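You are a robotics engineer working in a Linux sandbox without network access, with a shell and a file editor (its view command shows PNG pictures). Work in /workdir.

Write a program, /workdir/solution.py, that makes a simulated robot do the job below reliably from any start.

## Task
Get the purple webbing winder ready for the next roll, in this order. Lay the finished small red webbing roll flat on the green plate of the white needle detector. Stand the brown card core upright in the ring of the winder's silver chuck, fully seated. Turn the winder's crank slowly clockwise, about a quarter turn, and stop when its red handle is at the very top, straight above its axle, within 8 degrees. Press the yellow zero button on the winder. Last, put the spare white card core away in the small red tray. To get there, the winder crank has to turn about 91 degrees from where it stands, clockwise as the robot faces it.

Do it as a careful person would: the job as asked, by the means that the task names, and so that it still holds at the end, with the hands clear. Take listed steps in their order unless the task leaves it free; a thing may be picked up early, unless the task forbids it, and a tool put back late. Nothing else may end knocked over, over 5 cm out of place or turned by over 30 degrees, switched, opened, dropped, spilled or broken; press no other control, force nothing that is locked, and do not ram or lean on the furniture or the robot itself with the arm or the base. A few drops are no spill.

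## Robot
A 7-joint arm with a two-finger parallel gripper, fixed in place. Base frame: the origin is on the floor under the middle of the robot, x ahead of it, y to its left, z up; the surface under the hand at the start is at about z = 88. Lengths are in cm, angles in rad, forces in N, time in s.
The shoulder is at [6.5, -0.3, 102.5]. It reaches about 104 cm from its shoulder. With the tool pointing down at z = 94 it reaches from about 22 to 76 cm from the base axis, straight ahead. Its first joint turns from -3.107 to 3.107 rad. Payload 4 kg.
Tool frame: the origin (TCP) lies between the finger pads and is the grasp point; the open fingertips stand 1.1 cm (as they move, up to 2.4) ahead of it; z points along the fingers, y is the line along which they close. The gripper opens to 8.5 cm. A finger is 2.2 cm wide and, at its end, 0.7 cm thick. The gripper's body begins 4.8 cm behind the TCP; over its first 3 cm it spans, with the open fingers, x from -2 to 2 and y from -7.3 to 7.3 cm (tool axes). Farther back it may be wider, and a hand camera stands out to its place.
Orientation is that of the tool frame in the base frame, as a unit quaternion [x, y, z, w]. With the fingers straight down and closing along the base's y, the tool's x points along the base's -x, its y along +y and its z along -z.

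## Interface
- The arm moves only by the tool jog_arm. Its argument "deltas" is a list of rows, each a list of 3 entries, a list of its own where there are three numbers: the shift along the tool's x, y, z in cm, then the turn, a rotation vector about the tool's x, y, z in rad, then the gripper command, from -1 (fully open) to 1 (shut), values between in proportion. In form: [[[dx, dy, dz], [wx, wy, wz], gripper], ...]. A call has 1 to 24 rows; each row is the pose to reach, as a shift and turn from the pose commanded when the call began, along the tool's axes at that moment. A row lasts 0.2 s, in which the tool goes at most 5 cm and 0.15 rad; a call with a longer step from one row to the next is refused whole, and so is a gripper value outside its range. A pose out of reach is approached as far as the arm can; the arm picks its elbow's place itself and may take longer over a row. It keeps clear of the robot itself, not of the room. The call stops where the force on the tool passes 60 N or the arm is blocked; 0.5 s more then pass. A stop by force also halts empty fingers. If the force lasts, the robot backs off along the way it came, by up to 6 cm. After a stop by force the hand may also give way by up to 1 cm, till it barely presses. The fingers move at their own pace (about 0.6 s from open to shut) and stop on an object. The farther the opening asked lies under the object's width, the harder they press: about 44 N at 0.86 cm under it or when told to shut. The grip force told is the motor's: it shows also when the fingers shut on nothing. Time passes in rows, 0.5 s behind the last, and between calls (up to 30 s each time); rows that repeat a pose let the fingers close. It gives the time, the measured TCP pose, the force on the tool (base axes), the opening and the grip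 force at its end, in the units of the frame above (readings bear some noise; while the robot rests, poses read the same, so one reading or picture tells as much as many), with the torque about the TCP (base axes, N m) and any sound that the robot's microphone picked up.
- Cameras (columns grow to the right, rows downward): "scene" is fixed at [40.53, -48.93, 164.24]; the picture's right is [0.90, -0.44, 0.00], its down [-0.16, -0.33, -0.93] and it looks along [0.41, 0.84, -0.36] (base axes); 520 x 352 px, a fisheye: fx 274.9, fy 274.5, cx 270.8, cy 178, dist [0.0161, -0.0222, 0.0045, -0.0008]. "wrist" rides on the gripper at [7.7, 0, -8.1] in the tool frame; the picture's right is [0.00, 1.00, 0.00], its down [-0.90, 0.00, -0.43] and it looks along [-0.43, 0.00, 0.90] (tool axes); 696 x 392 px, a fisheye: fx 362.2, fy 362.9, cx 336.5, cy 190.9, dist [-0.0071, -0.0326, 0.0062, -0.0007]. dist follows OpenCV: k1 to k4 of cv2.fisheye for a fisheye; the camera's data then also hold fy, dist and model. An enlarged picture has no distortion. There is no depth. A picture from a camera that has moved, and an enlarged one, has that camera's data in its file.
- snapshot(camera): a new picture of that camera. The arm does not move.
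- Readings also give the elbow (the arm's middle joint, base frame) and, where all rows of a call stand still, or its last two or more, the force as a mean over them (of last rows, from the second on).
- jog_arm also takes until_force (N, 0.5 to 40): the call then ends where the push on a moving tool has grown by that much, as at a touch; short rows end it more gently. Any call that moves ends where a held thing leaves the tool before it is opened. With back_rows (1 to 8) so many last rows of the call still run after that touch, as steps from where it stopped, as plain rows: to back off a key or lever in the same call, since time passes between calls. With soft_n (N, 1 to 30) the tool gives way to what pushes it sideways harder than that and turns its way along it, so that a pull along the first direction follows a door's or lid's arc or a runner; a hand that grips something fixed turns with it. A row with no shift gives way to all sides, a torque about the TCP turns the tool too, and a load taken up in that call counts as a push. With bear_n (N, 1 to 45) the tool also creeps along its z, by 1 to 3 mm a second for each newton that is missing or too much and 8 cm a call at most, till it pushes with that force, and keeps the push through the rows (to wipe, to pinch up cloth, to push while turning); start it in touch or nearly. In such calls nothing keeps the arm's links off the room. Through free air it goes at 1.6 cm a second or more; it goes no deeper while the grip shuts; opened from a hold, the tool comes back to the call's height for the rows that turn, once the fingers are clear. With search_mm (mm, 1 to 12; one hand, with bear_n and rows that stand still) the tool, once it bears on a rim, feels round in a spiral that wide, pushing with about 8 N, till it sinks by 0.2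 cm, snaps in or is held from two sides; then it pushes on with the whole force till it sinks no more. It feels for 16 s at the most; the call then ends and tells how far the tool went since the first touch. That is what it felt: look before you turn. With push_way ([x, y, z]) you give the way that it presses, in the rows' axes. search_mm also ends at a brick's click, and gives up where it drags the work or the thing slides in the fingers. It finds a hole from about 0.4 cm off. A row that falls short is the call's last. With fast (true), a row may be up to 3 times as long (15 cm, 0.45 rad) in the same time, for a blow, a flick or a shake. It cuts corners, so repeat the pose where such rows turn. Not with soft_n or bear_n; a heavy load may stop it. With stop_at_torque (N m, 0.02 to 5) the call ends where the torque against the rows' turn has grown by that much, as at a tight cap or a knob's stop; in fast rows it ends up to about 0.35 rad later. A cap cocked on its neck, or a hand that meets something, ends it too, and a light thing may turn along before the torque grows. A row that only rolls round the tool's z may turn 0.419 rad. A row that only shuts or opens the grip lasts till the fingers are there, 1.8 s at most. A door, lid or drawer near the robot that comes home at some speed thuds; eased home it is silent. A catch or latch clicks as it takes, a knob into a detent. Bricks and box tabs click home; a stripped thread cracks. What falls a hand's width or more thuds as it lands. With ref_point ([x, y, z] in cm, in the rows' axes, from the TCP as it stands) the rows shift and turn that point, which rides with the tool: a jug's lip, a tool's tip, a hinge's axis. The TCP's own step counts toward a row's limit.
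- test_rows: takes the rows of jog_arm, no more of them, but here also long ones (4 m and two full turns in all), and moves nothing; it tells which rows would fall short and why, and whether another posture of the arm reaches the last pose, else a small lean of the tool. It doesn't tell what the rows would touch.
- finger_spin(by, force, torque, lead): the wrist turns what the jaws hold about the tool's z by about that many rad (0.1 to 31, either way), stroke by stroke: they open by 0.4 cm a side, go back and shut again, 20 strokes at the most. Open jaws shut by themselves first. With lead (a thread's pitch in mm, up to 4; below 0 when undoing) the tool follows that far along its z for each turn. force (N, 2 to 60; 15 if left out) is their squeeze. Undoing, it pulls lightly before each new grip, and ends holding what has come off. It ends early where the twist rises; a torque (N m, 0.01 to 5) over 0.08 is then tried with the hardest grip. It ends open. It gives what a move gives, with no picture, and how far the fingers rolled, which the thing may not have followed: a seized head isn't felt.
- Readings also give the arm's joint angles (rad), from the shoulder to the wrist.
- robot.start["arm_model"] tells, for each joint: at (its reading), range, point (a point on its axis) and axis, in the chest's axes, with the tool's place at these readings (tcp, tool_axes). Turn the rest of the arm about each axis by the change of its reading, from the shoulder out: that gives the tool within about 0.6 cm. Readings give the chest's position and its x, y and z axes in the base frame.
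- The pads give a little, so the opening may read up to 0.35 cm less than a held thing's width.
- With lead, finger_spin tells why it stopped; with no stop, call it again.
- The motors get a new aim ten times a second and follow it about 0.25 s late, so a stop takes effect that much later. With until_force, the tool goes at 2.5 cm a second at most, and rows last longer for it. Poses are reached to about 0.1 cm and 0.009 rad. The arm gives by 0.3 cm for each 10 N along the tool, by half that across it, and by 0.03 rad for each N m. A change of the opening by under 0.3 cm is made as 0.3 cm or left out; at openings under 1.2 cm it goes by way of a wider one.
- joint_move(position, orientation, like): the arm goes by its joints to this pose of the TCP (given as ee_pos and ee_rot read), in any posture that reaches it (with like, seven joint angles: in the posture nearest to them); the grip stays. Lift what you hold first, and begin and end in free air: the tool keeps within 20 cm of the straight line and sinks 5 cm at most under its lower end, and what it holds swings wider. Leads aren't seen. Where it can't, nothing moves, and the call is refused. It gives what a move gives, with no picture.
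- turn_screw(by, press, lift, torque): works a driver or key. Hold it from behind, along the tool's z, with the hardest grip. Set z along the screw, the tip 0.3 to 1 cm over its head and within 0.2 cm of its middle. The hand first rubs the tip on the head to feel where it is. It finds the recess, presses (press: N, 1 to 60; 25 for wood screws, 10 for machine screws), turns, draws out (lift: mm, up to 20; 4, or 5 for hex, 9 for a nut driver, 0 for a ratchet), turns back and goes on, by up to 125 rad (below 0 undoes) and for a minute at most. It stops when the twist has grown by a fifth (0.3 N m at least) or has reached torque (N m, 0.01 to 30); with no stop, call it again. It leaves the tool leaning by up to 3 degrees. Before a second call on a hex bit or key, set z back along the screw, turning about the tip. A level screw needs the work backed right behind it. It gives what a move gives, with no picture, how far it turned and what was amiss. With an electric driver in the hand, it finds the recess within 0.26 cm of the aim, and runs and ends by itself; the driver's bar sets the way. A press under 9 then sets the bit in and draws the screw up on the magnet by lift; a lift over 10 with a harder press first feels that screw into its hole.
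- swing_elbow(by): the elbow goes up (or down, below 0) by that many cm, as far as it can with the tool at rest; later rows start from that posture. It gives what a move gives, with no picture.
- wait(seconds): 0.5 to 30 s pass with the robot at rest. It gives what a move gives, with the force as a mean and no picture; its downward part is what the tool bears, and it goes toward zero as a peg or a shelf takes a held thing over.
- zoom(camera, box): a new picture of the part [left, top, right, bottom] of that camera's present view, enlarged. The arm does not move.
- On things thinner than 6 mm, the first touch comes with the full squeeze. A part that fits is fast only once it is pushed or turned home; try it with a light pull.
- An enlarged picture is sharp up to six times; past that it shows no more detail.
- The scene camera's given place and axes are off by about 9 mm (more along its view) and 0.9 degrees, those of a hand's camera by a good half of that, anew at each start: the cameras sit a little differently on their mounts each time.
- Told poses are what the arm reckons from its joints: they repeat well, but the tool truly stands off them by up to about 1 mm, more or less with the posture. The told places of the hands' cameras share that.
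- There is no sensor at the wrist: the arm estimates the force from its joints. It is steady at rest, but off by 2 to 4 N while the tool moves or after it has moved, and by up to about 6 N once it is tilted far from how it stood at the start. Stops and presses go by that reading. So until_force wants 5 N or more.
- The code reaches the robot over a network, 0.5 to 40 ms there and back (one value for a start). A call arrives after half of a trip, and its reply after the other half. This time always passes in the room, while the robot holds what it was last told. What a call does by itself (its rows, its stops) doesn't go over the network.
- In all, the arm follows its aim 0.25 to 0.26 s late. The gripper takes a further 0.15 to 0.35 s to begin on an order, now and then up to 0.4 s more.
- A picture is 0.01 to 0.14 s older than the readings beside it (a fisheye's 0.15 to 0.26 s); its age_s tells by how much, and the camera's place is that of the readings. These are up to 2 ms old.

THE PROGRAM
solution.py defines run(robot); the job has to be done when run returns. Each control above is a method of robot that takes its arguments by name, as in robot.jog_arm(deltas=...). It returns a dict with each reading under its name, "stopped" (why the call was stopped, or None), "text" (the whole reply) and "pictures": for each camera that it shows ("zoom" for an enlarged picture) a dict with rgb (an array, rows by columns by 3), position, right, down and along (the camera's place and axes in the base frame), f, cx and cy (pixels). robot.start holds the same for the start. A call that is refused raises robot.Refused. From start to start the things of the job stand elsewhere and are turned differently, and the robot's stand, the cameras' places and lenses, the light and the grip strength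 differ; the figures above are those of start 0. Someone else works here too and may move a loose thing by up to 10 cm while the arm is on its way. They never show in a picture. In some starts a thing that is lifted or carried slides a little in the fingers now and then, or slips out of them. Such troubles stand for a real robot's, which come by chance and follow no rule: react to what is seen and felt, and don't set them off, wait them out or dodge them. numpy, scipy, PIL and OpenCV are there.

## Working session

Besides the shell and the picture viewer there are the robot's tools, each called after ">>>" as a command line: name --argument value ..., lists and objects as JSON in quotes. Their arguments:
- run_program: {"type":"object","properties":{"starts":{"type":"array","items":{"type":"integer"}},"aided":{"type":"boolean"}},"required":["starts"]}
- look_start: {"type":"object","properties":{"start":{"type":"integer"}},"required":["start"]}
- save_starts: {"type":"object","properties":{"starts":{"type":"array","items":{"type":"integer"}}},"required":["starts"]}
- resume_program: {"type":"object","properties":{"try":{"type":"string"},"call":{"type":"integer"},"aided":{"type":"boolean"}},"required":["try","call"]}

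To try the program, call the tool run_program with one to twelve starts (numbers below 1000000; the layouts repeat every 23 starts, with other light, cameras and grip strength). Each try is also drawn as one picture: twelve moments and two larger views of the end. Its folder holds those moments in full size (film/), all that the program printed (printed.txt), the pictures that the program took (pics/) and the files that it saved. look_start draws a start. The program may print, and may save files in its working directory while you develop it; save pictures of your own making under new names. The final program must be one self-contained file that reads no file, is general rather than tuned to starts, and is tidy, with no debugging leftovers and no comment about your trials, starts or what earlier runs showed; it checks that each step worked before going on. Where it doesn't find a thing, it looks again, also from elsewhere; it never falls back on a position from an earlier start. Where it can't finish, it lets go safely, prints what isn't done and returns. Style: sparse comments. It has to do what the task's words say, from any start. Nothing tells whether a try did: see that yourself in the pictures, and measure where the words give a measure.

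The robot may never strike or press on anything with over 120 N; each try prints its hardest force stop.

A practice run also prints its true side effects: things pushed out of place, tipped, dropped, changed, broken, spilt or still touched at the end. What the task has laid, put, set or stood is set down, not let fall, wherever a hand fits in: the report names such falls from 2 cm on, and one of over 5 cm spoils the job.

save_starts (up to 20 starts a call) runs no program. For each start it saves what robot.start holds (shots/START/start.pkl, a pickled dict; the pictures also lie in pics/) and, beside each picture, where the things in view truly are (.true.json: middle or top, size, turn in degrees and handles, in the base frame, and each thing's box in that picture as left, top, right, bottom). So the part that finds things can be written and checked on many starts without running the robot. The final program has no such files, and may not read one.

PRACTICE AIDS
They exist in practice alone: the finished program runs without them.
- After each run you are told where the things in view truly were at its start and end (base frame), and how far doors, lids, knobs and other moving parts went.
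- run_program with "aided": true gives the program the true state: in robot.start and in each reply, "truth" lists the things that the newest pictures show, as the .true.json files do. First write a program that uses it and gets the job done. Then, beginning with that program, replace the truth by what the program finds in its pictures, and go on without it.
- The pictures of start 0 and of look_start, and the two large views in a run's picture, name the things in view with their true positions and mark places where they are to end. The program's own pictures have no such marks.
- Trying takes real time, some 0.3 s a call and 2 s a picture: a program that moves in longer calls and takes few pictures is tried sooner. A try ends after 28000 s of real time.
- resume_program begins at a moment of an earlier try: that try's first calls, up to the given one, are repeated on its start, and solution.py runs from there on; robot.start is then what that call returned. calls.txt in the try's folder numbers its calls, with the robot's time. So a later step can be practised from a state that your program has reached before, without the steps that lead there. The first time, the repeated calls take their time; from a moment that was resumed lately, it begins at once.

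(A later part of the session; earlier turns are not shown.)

>>> run_program --starts '[4001,4005,4009,4013,4017,4021]'

```text
start 4001: the program ran to its end; ended at 401 s after 218 calls; force stops 0; side effects: core was dropped, not set down; card core was let fall 11 cm into its place; picture: runs/039_start4001/film.png
truly, at the start (base frame, cm): small webbing roll middle [50.8, 22.0, 101.8], turned 179.0 degrees; needle detector plate top [66.8, -23.0, 94.3], turned -90.0 degrees; card core middle [29.2, 40.8, 90.7], turned 87.0 degrees; winder chuck top [50.8, 22.0, 99.4], turned -1.0 degrees; winder crank middle [39.1, 26.0, 97.4], turned to 88.9 degrees (shut 0.0, open 360.0); webbing winder zero button middle [65.8, 22.0, 104.5], slid to -0.0 (shut 0.0, open 0.4); card core middle [25.3, 28.5, 90.7], turned -179.0 degrees; red tray middle [44.2, -17.9, 90.7], turned 97.0 degrees; winder chuck middle [50.8, 22.0, 99.5], turned to 88.9 degrees (shut 0.0, open 360.0)
truly, at the end (base frame, cm): 
truly, parts that move: winder crank turns from 0 (shut) to 360 (open) degrees: 88.9 at the start, 88.8 to 88.9 on the way, 88.8 at the end; webbing winder zero button slides from 0 (shut) to 4 (open) mm: -0 at the start, -0 to -0 on the way, -0 at the end; winder chuck turns from 0 (shut) to 360 (open) degrees: 88.9 at the start, 88.8 to 88.9 on the way, 88.8 at the end; counting scale sample button slides from 0 (shut) to 4 (open) mm: -0 at the start, -0 to -0 on the way, -0 at the end; detector gain dial turns from 0 (shut) to 140 (open) degrees: 0 at the start, 0 to 0 on the way, 0 at the end; needle detector power switch turns from 0 (shut) to 90 (open) degrees: 0 at the start, 0 to 0 on the way, 0 at the end; sample size dial turns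 from 0 (shut) to 140 (open) degrees: 0 at the start, 0 to 0 on the way, 0 at the end; supply platter turns from 0 (shut) to 360 (open) degrees: -0 at the start, -0 to -0 on the way, -0 at the end
 inject slip red roll 1 27
Trying again: the red roll slipped out of the fingers.
 ex r [46.5 40.3 91.6] s27 v 2 best 0.95 1.0
 grip r w3.6 [-3.7 27.2 -4. ] spots 4
 lower -0.00
 inject ring
Trying again: the brown core slipped out of the fingers.
 ex b [ 50.4  22.2 102.9] s22 v 2 best 0.84 1.0
 grip b w0.7 [ 0.2 -6.9 11.6] spots 1
 inject chuck offset 0.9
 lower 1.20
Trying again: the brown core met something on its way down.
 lower -0.35
 inject slip white core 32 33
Trying again: the white core slipped out of the fingers.
 ex w [ 43.7 -19.2  91.2] s0 v 2 best 0.98 1.0
 lower 0.03
 crank -0.1 -1.4 -1.4 -2.7 89.5 89.4 89.8

start 4005: the program ran to its end; ended at 466 s after 257 calls; force stops 0; side effects: core tipped; picture: runs/039_start4005/film.png
truly, at the start (base frame, cm): small webbing roll middle [50.8, 27.0, 101.8], turned 179.0 degrees; needle detector plate top [66.8, -18.0, 94.3], turned -90.0 degrees; card core middle [28.4, 52.7, 90.7], turned 38.0 degrees; winder chuck top [50.8, 27.0, 99.4], turned -1.0 degrees; winder crank middle [39.1, 31.0, 97.4], turned to 88.9 degrees (shut 0.0, open 360.0); webbing winder zero button middle [65.8, 27.0, 104.5], slid to -0.0 (shut 0.0, open 0.4); card core middle [30.9, 32.2, 90.7], turned 166.0 degrees; red tray middle [38.4, -6.2, 90.7], turned -131.0 degrees; winder chuck middle [50.8, 27.0, 99.5], turned to 88.9 degrees (shut 0.0, open 360.0); needle detector power switch middle [80.7, -2.0, 101.5], turned to 0.0 degrees (shut 0.0, open 90.0)
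truly, at the end (base frame, cm): small webbing roll middle [64.9, -18.1, 95.5], turned 84.0 degrees; needle detector plate top [66.8, -18.0, 94.3], turned -90.0 degrees; card core middle [50.7, 27.1, 102.1], turned 64.0 degrees; winder chuck top [50.8, 27.0, 99.4], turned 94.0 degrees; winder crank middle [39.1, 26.7, 101.5], turned to 183.6 degrees (shut 0.0, open 360.0); webbing winder zero button middle [65.8, 27.0, 104.5], slid to -0.0 (shut 0.0, open 0.4); card core middle [38.4, -6.0, 91.1], turned 138.0 degrees; red tray middle [38.4, -6.2, 90.7], turned -131.0 degrees; winder chuck middle [50.8, 27.0, 99.5], turned to 183.6 degrees (shut 0.0, open 360.0)
truly, parts that move: winder crank turns from 0 (shut) to 360 (open) degrees: 88.9 at the start, 88.8 to 183.6 on the way, 183.6 at the end; webbing winder zero button slides from 0 (shut) to 4 (open) mm: -0 at the start, -0 to 4 on the way, -0 at the end; winder chuck turns from 0 (shut) to 360 (open) degrees: 88.9 at the start, 88.8 to 183.6 on the way, 183.6 at the end; needle detector power switch turns from 0 (shut) to 90 (open) degrees: 0 at the start, 0 to 0 on the way, 0 at the end; counting scale sample button slides from 0 (shut) to 4 (open) mm: -0 at the start, -0 to -0 on the way, -0 at the end; detector gain dial turns from 0 (shut) to 140 (open) degrees: 0 at the start, 0 to 0 on the way, 0 at the end; sample size dial turns from 0 (shut) to 140 (open) degrees: 0 at the start, 0 to 0 on the way, 0 at the end; supply platter turns from 0 (shut) to 360 (open) degrees: -0 at the start, -73.2 to -0 on the way, -73.2 at the end
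 inject slip red roll 10 27
Trying again: the red roll slipped out of the fingers.
 ex r [59.9 13.3 90. ] s10 v 2 best 0.98 1.0
 grip r w3.6 [48.9  3.4  9.8] spots 4
 lower -0.03
 inject side brown core [30.3 44.5 96.1]
Trying again: the brown core slipped out of the fingers.
 ex b [33.5 39.4 90.6] s0 v 2 best 0.95 1.0
 inject chuck offset 0.9
 lower 1.00
Trying again: the brown core met something on its way down.
Trying again: the brown core slipped out of the fingers.
Trying again: the hand was stopped on its way.
 ex b [ 50.8  27.  102.1] s4 v 2 best 0.9 1.0
 grip b w0.7 [-3.5 -4.1 -0.1] spots 1
 lower 0.06
 inject slip white core 26 27
Trying again: the white core slipped out of the fingers.
 ex w [33.5  3.5 90.7] s0 v 3 best 0.97 1.0
 lower -0.01
 crank -0.3 -1.7 -2.0 -1.4 -2.2 91.7 91.5 92.9

start 4009: the program ran to its end; ended at 420 s after 232 calls; force stops 0; side effects: webbing was dropped, not set down; core was dropped, not set down; picture: runs/039_start4009/film.png
truly, at the start (base frame, cm): small webbing roll middle [50.8, 27.0, 101.8], turned 179.0 degrees; needle detector plate top [66.8, -18.0, 94.3], turned -90.0 degrees; card core middle [35.8, 23.4, 90.7], turned 30.0 degrees; winder chuck top [50.8, 27.0, 99.4], turned -1.0 degrees; winder crank middle [39.1, 31.0, 97.4], turned to 88.9 degrees (shut 0.0, open 360.0); webbing winder zero button middle [65.8, 27.0, 104.5], slid to -0.0 (shut 0.0, open 0.4); card core middle [25.2, 52.5, 90.7], turned -107.0 degrees; red tray middle [33.7, -10.3, 90.7], turned -109.0 degrees; winder chuck middle [50.8, 27.0, 99.5], turned to 88.9 degrees (shut 0.0, open 360.0)
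truly, at the end (base frame, cm): small webbing roll middle [64.5, -18.2, 95.5], turned 120.0 degrees; needle detector plate top [66.8, -18.0, 94.3], turned -90.0 degrees; card core middle [50.8, 27.0, 102.1], turned 18.0 degrees; winder chuck top [50.8, 27.0, 99.4], turned 95.0 degrees; winder crank middle [39.1, 26.6, 101.5], turned to 184.9 degrees (shut 0.0, open 360.0); webbing winder zero button middle [65.8, 27.0, 104.5], slid to -0.0 (shut 0.0, open 0.4); card core middle [33.6, -10.5, 91.1], turned 163.0 degrees; red tray middle [33.7, -10.3, 90.7], turned -109.0 degrees; winder chuck middle [50.8, 27.0, 99.5], turned to 184.9 degrees (shut 0.0, open 360.0)
truly, parts that move: winder crank turns from 0 (shut) to 360 (open) degrees: 88.9 at the start, 88.6 to 184.9 on the way, 184.9 at the end; webbing winder zero button slides from 0 (shut) to 4 (open) mm: -0 at the start, -0 to 4 on the way, -0 at the end; winder chuck turns from 0 (shut) to 360 (open) degrees: 88.9 at the start, 88.6 to 184.9 on the way, 184.9 at the end; counting scale sample button slides from 0 (shut) to 4 (open) mm: -0 at the start, -0 to -0 on the way, -0 at the end; detector gain dial turns from 0 (shut) to 140 (open) degrees: 0 at the start, 0 to 0 on the way, 0 at the end; needle detector power switch turns from 0 (shut) to 90 (open) degrees: 0 at the start, 0 to 0 on the way, 0 at the end; sample size dial turns from 0 (shut) to 140 (open) degrees: 0 at the start, 0 to 0 on the way, 0 at the end; supply platter turns from 0 (shut) to 360 (open) degrees: -0 at the start, -74.6 to -0 on the way, -74.6 at the end
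 inject slip red roll 10 27
Trying again: the red roll slipped out of the fingers.
 ex r [56.6 11.  89.4] s0 v 2 best 0.95 1.0
 lower 0.21
 inject side brown core [37.4  5.9 98.8]
Trying again: the brown core slipped out of the fingers.
 ex b [44.3  8.3 90.7] s0 v 2 best 0.85 1.0
 inject chuck offset 1.2
 lower 1.17
Trying again: the brown core met something on its way down.
 lower -0.02
 inject slip white core 7 44
Trying again: the white core slipped out of the fingers.
 ex w [28.9 49.9 90.7] s0 v 2 best 0.92 1.0
 lower 0.00
 crank 0.2 -1.9 -2.0 -2.4 93.4 93.3 93.3

start 4013: the program ran to its end; ended at 450 s after 245 calls; force stops 0; side effects: none; picture: runs/039_start4013/film.png
truly, at the start (base frame, cm): small webbing roll middle [50.8, 27.0, 101.8], turned 179.0 degrees; needle detector plate top [66.8, -18.0, 94.3], turned -90.0 degrees; card core middle [28.2, 38.0, 90.7], turned 174.0 degrees; winder chuck top [50.8, 27.0, 99.4], turned -1.0 degrees; winder crank middle [39.1, 31.0, 97.4], turned to 88.9 degrees (shut 0.0, open 360.0); webbing winder zero button middle [65.8, 27.0, 104.5], slid to -0.0 (shut 0.0, open 0.4); card core middle [39.6, 45.7, 90.7], turned -140.0 degrees; red tray middle [33.8, 13.4, 90.7], turned 19.0 degrees; winder chuck middle [50.8, 27.0, 99.5], turned to 88.9 degrees (shut 0.0, open 360.0)
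truly, at the end (base frame, cm): small webbing roll middle [64.7, -18.1, 95.5], turned -118.0 degrees; needle detector plate top [66.8, -18.0, 94.3], turned -90.0 degrees; card core middle [50.6, 27.2, 102.1], turned -129.0 degrees; winder chuck top [50.8, 27.0, 99.4], turned 95.0 degrees; winder crank middle [39.1, 26.6, 101.5], turned to 185.1 degrees (shut 0.0, open 360.0); webbing winder zero button middle [65.8, 27.0, 104.5], slid to -0.0 (shut 0.0, open 0.4); card core middle [33.7, 13.3, 91.1], turned -125.0 degrees; red tray middle [33.8, 13.4, 90.7], turned 19.0 degrees; winder chuck middle [50.8, 27.0, 99.5], turned to 185.1 degrees (shut 0.0, open 360.0)
truly, parts that move: winder crank turns from 0 (shut) to 360 (open) degrees: 88.9 at the start, 88.6 to 185.1 on the way, 185.1 at the end; webbing winder zero button slides from 0 (shut) to 4 (open) mm: -0 at the start, -0 to 4 on the way, -0 at the end; winder chuck turns from 0 (shut) to 360 (open) degrees: 88.9 at the start, 88.6 to 185.1 on the way, 185.1 at the end; counting scale sample button slides from 0 (shut) to 4 (open) mm: -0 at the start, -0 to -0 on the way, -0 at the end; detector gain dial turns from 0 (shut) to 140 (open) degrees: 0 at the start, 0 to 0 on the way, 0 at the end; needle detector power switch turns from 0 (shut) to 90 (open) degrees: 0 at the start, 0 to 0 on the way, 0 at the end; sample size dial turns from 0 (shut) to 140 (open) degrees: 0 at the start, 0 to 0 on the way, 0 at the end; supply platter turns from 0 (shut) to 360 (open) degrees: -0 at the start, -74.7 to -0 on the way, -74.7 at the end
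 inject slip red roll 10 27
Trying again: the red roll slipped out of the fingers.
 ex r [57.4 10.8 89.4] s0 v 2 best 0.94 1.0
 lower 0.16
 inject ring
Trying again: the brown core slipped out of the fingers.
 ex b [ 52.9  25.2 103.3] s0 v 4 best 0.95 0.82
 inject chuck offset 1.2
 lower 1.03
Trying again: the brown core met something on its way down.
 lower -0.23
 inject side white core [39.8 43.4 96.5]
Trying again: the white core slipped out of the fingers.
 ex w [35.5 47.7 90.7] s0 v 2 best 0.89 1.0
 lower -0.08
 crank 1.0 -1.3 -2.2 -2.0 93.0 92.9 93.0

start 4017: the program ran to its end; ended at 437 s after 239 calls; force stops 0; side effects: core was dropped, not set down; webbing was dropped, not set down; picture: runs/039_start4017/film.png
truly, at the start (base frame, cm): small webbing roll middle [60.8, 22.0, 101.8], turned 179.0 degrees; needle detector plate top [76.8, -23.0, 94.3], turned -90.0 degrees; card core middle [40.0, 27.5, 90.7], turned 76.0 degrees; winder chuck top [60.8, 22.0, 99.4], turned -1.0 degrees; winder crank middle [49.1, 26.0, 97.4], turned to 88.9 degrees (shut 0.0, open 360.0); card core middle [65.6, 36.8, 90.7], turned 170.0 degrees; red tray middle [38.8, -6.3, 90.7], turned 38.0 degrees; winder chuck middle [60.8, 22.0, 99.5], turned to 88.9 degrees (shut 0.0, open 360.0)
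truly, at the end (base frame, cm): small webbing roll middle [70.5, -22.8, 95.5], turned 152.0 degrees; needle detector plate top [76.8, -23.0, 94.3], turned -90.0 degrees; card core middle [60.4, 21.8, 102.1], turned -85.0 degrees; winder chuck top [60.8, 22.0, 99.4], turned 87.0 degrees; winder crank middle [49.1, 22.2, 101.5], turned to 177.0 degrees (shut 0.0, open 360.0); webbing winder zero button middle [75.8, 22.0, 104.5], slid to -0.0 (shut 0.0, open 0.4); card core middle [38.7, -6.2, 91.1], turned 147.0 degrees; red tray middle [38.8, -6.3, 90.7], turned 38.0 degrees; winder chuck middle [60.8, 22.0, 99.5], turned to 177.0 degrees (shut 0.0, open 360.0)
truly, parts that move: winder crank turns from 0 (shut) to 360 (open) degrees: 88.9 at the start, 87.5 to 177.1 on the way, 177 at the end; winder chuck turns from 0 (shut) to 360 (open) degrees: 88.9 at the start, 87.5 to 177.1 on the way, 177 at the end; webbing winder zero button slides from 0 (shut) to 4 (open) mm: -0 at the start, -0 to 4 on the way, -0 at the end; counting scale sample button slides from 0 (shut) to 4 (open) mm: -0 at the start, -0 to -0 on the way, -0 at the end; sample size dial turns from 0 (shut) to 140 (open) degrees: 0 at the start, 0 to 0 on the way, 0 at the end; detector gain dial turns from 0 (shut) to 140 (open) degrees: 0 at the start, 0 to 0 on the way, 0 at the end; needle detector power switch turns from 0 (shut) to 90 (open) degrees: 0 at the start, 0 to 0 on the way, 0 at the end; supply platter turns from 0 (shut) to 360 (open) degrees: -0 at the start, -69.5 to -0 on the way, -69.5 at the end
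 inject slip red roll 9 24
Trying again: the red roll slipped out of the fingers.
 ex r [65.7 10.1 92.5] s40 v 2 best 0.95 0.87
 grip r w3.6 [49.5  7.7 39.4] spots 4
 lower 0.19
 inject side brown core [47.4 45.1 99. ]
Trying again: the brown core slipped out of the fingers.
 ex b [47.4 50.  90.6] s0 v 2 best 0.94 1.0
 inject chuck offset 1.2
 lower 0.90
Trying again: the brown core met something on its way down.
 lower -0.10
 inject slip white core 7 32
Trying again: the white core slipped out of the fingers.
 ex w [51.7 39.7 90.5] s90 v 2 best 0.98 0.94
 grip w w5.2 [-72.2  16.7 -52.1] spots 3
 lower -0.06
 crank -2.2 -1.6 -2.3 -1.8 88.8 88.8 88.6

start 4021: the program ran to its end; ended at 456 s after 239 calls; force stops 0; side effects: none; picture: runs/039_start4021/film.png
truly, at the start (base frame, cm): small webbing roll middle [60.8, 32.0, 101.8], turned 179.0 degrees; needle detector plate top [76.8, -13.0, 94.3], turned -90.0 degrees; card core middle [32.4, 54.0, 90.7], turned -168.0 degrees; winder chuck top [60.8, 32.0, 99.4], turned -1.0 degrees; winder crank middle [49.1, 36.0, 97.4], turned to 88.9 degrees (shut 0.0, open 360.0); webbing winder zero button middle [75.8, 32.0, 104.5], slid to -0.0 (shut 0.0, open 0.4); card core middle [42.9, 48.9, 90.7], turned -19.0 degrees; red tray middle [44.2, 13.0, 90.7], turned -172.0 degrees; winder chuck middle [60.8, 32.0, 99.5], turned to 88.9 degrees (shut 0.0, open 360.0)
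truly, at the end (base frame, cm): small webbing roll middle [74.8, -13.0, 95.5], turned -62.0 degrees; needle detector plate top [76.8, -13.0, 94.3], turned -90.0 degrees; card core middle [60.7, 31.9, 102.1], turned -59.0 degrees; winder chuck top [60.8, 32.0, 99.4], turned 94.0 degrees; winder crank middle [49.1, 31.7, 101.5], turned to 183.5 degrees (shut 0.0, open 360.0); webbing winder zero button middle [75.8, 32.0, 104.5], slid to -0.0 (shut 0.0, open 0.4); card core middle [44.4, 13.1, 91.1], turned -143.0 degrees; red tray middle [44.2, 13.0, 90.7], turned -172.0 degrees; winder chuck middle [60.8, 32.0, 99.5], turned to 183.5 degrees (shut 0.0, open 360.0)
truly, parts that move: winder crank turns from 0 (shut) to 360 (open) degrees: 88.9 at the start, 88.5 to 183.5 on the way, 183.5 at the end; webbing winder zero button slides from 0 (shut) to 4 (open) mm: -0 at the start, -0 to 4 on the way, -0 at the end; winder chuck turns from 0 (shut) to 360 (open) degrees: 88.9 at the start, 88.5 to 183.5 on the way, 183.5 at the end; counting scale sample button slides from 0 (shut) to 4 (open) mm: -0 at the start, -0 to -0 on the way, -0 at the end; detector gain dial turns from 0 (shut) to 140 (open) degrees: 0 at the start, 0 to 0 on the way, 0 at the end; needle detector power switch turns from 0 (shut) to 90 (open) degrees: 0 at the start, 0 to 0 on the way, 0 at the end; sample size dial turns from 0 (shut) to 140 (open) degrees: 0 at the start, 0 to 0 on the way, 0 at the end; supply platter turns from 0 (shut) to 360 (open) degrees: -0 at the start, -73.6 to -0 on the way, -73.6 at the end
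 inject slip red roll 10 23
Trying again: the red roll slipped out of the fingers.
 ex r [65.3 13.6 89.5] s0 v 2 best 0.97 0.83
 lower 0.33
 inject ring
 lower -0.07
 inject chuck offset 1.2
 lower 1.18
Trying again: the brown core met something on its way down.
 lower -0.20
 ex b [ 60.8  32.1 102.1] s0 v 2 best 0.82 1.0
 inject side white core [51.5 49.7 99.8]
Trying again: the white core slipped out of the fingers.
 ex w [57.3 53.  90.8] s0 v 2 best 0.94 1.0
 lower -0.12
 ex b [ 60.7  31.9 102.1] s0 v 2 best 0.81 1.0
 crank -0.8 -1.8 -1.5 -1.3 91.1 91.0 91.0
```

View /workdir/runs/039_start4001/film.png

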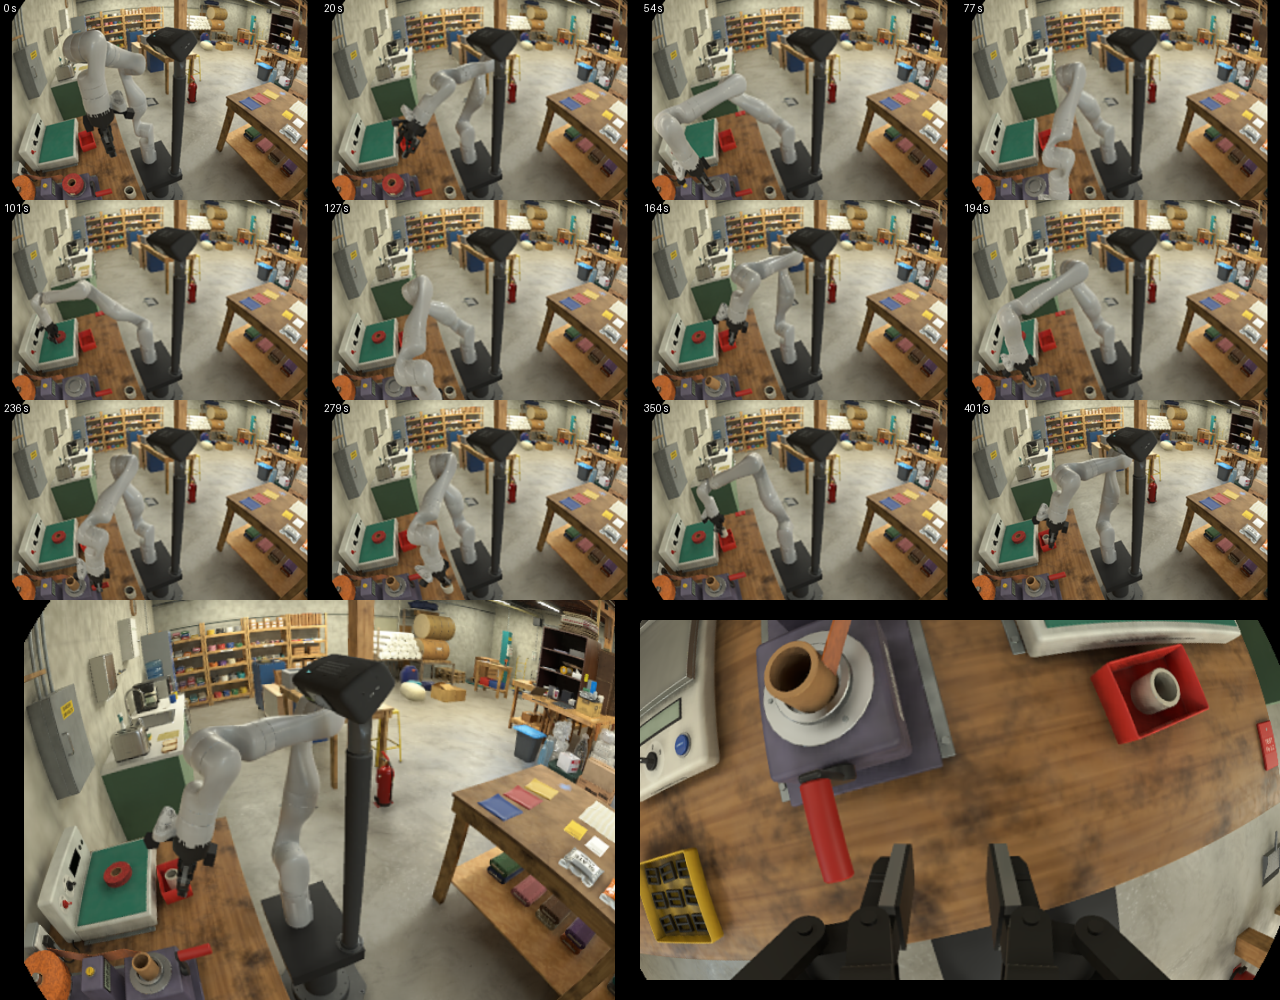

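```bash
cd /workdir && ls runs/039_start4001 runs/039_start4001/film && cat runs/039_start4001/printed.txt && tail -75 runs/039_start4001/calls.txt | cut -c1-170; grep -c click runs/039_start4001/trace.txt; grep -n click runs/039_start4001/trace.txt | cut -c1-300
```

```text
runs/039_start4001:
calls.txt
film
film.png
log.pkl
pics
printed.txt
solution.py
states.pkl
trace.txt

runs/039_start4001/film:
00_0s.png
01_20s.png
02_54s.png
03_77s.png
04_101s.png
05_127s.png
06_164s.png
07_194s.png
08_236s.png
09_279s.png
10_350s.png
11_401s.png
 inject slip red roll 1 27
Trying again: the red roll slipped out of the fingers.
 ex r [46.5 40.3 91.6] s27 v 2 best 0.95 1.0
 grip r w3.6 [-3.7 27.2 -4. ] spots 4
 lower -0.00
 inject ring
Trying again: the brown core slipped out of the fingers.
 ex b [ 50.4  22.2 102.9] s22 v 2 best 0.84 1.0
 grip b w0.7 [ 0.2 -6.9 11.6] spots 1
 inject chuck offset 0.9
 lower 1.20
Trying again: the brown core met something on its way down.
 lower -0.35
 inject slip white core 32 33
Trying again: the white core slipped out of the fingers.
 ex w [ 43.7 -19.2  91.2] s0 v 2 best 0.98 1.0
 lower 0.03
 crank -0.1 -1.4 -1.4 -2.7 89.5 89.4 89.8
144 274.9 s jog_arm
145 276.4 s jog_arm
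146 278.8 s jog_arm
147 283.8 s jog_arm
148 287.3 s jog_arm
149 288.3 s jog_arm
150 289.6 s jog_arm
151 293.7 s jog_arm
152 294.4 s jog_arm
153 294.5 s snapshot
154 298.5 s jog_arm
155 299.2 s jog_arm
156 299.2 s snapshot
157 303.7 s jog_arm
158 304.4 s jog_arm
159 304.4 s snapshot
160 307.3 s jog_arm
161 308.0 s jog_arm
162 308.0 s snapshot
163 311.5 s jog_arm
164 312.2 s jog_arm
165 312.2 s snapshot
166 317.8 s jog_arm
167 318.6 s jog_arm
168 318.6 s snapshot
169 321.7 s jog_arm
170 322.4 s jog_arm
171 322.4 s snapshot
172 327.0 s jog_arm
173 327.8 s jog_arm
174 327.8 s snapshot
175 330.6 s jog_arm
176 331.3 s jog_arm
177 331.3 s snapshot
178 339.3 s jog_arm
179 340.0 s jog_arm
180 340.0 s snapshot
181 341.0 s jog_arm
182 343.9 s jog_arm
183 345.2 s jog_arm
184 347.6 s jog_arm
185 349.6 s jog_arm
186 350.3 s jog_arm
187 350.3 s snapshot
188 351.3 s jog_arm
189 357.0 s jog_arm
190 358.3 s jog_arm
191 361.6 s jog_arm
192 365.2 s jog_arm
193 365.9 s jog_arm
194 365.9 s snapshot
195 368.8 s jog_arm
196 369.6 s jog_arm
197 369.6 s snapshot
198 373.6 s jog_arm
199 374.3 s jog_arm
200 374.4 s snapshot
201 377.9 s jog_arm
202 378.6 s jog_arm
203 378.6 s snapshot
204 381.6 s jog_arm
205 382.3 s jog_arm
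206 382.3 s snapshot
207 387.9 s jog_arm
208 388.6 s jog_arm
209 388.6 s snapshot
210 391.7 s jog_arm
211 392.4 s jog_arm
212 392.4 s snapshot
213 397.1 s jog_arm
214 397.8 s jog_arm
215 397.8 s snapshot
216 400.6 s jog_arm
217 401.3 s jog_arm
218 401.4 s snapshot
1
109:jog_arm 10 {'until_force': 11} 262.0 [65.67, 21.92, 107.06] [-3.8, -0.8, 7.4] 0.0 [0.066, 0.524, -0.499, 1.241, 0.342, 1.0, -0.227] ['heard: click'] 29 []
```

```bash
cd /workdir; ls runs | awk -F_ '{print $1}' | uniq -c | tr '\n' ';'; echo; for d in runs/0{2[6-9],3[0-8]}_*; do echo -n "$(basename $d): "; grep -h '^ crank' $d/printed.txt | tr '\n' ' '; echo; done | grep crank | cut -c1-110 | tail -50
```

```text
      1 003;      1 004;      1 005;      1 006;      1 007;      6 008;      3 009;     10 010;      1 011;      8 012;      8 013;      4 014;      6 015;      4 016;      4 017;      4 018;     12 019;     12 028;      1 029;     12 030;     12 031;     12 032;      1 033;      1 034;      1 035;      1 036;      1 037;      8 038;      6 039;
028_start100:  crank -1.8 -1.9 87.4 87.3 
028_start1002:  crank -2.4 -2.3 -2.0 89.8 89.8 
028_start1022:  crank -0.7 -2.7 89.7 89.6 
028_start1025:  crank -0.8 -1.7 89.5 89.6 
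028_start1028:  crank 0.5 -2.1 91.7 91.7 
028_start1071:  crank -1.3 -1.2 88.2 88.3 
028_start1087:  crank -1.4 -2.2 88.9 88.8 
028_start1088:  crank -2.1 -2.8 89.2 89.2 
028_start1104:  crank 0.8 -2.3 89.8 89.7 
028_start111:  crank 0.9 -2.3 91.4 91.3 
028_start1138:  crank 1.7 -2.3 90.7 90.7 
028_start1158:  crank 1.2 -1.8 91.1 91.0 
033_start84067:  crank 0.5 -2.4 91.3 91.3 
035_start60418:  crank -0.1 
036_start60418:  crank 0.3 -2.7 90.0 89.8 
038_start3036:  crank 1.3 -0.0 89.4 89.1 
038_start3037:  crank 1.1 -0.5 -0.9 91.1 91.2 
038_start3043:  crank 0.6 -1.8 -1.6 -1.2 -1.4 90.9 90.9 90.9 
038_start3045:  crank -1.9 -2.2 90.8 90.8 
038_start3046:  crank -1.8 -2.3 90.3 90.5 
038_start3051:  crank 0.1 -1.8 -1.8 90.0 90.0 
038_start3054:  crank -0.1 -1.6 93.4 93.4 91.0 
038_start3056:  crank 0.3 -2.3 91.6 91.3 
```

```bash
cd /workdir && cat src/*.py > solution.py && python -c "import solution" && grep -n "inject\|Rec(\|pickle\|open(" solution.py; awk 'length>120' solution.py | wc -l; python -m pyflakes solution.py 2>&1 | head; python -c "print([ (s, s%23) for s in range(700101,700125)])"
```

```text
0
python3.13: No module named pyflakes
[(700101, 4), (700102, 5), (700103, 6), (700104, 7), (700105, 8), (700106, 9), (700107, 10), (700108, 11), (700109, 12), (700110, 13), (700111, 14), (700112, 15), (700113, 16), (700114, 17), (700115, 18), (700116, 19), (700117, 20), (700118, 21), (700119, 22), (700120, 0), (700121, 1), (700122, 2), (700123, 3), (700124, 4)]
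```

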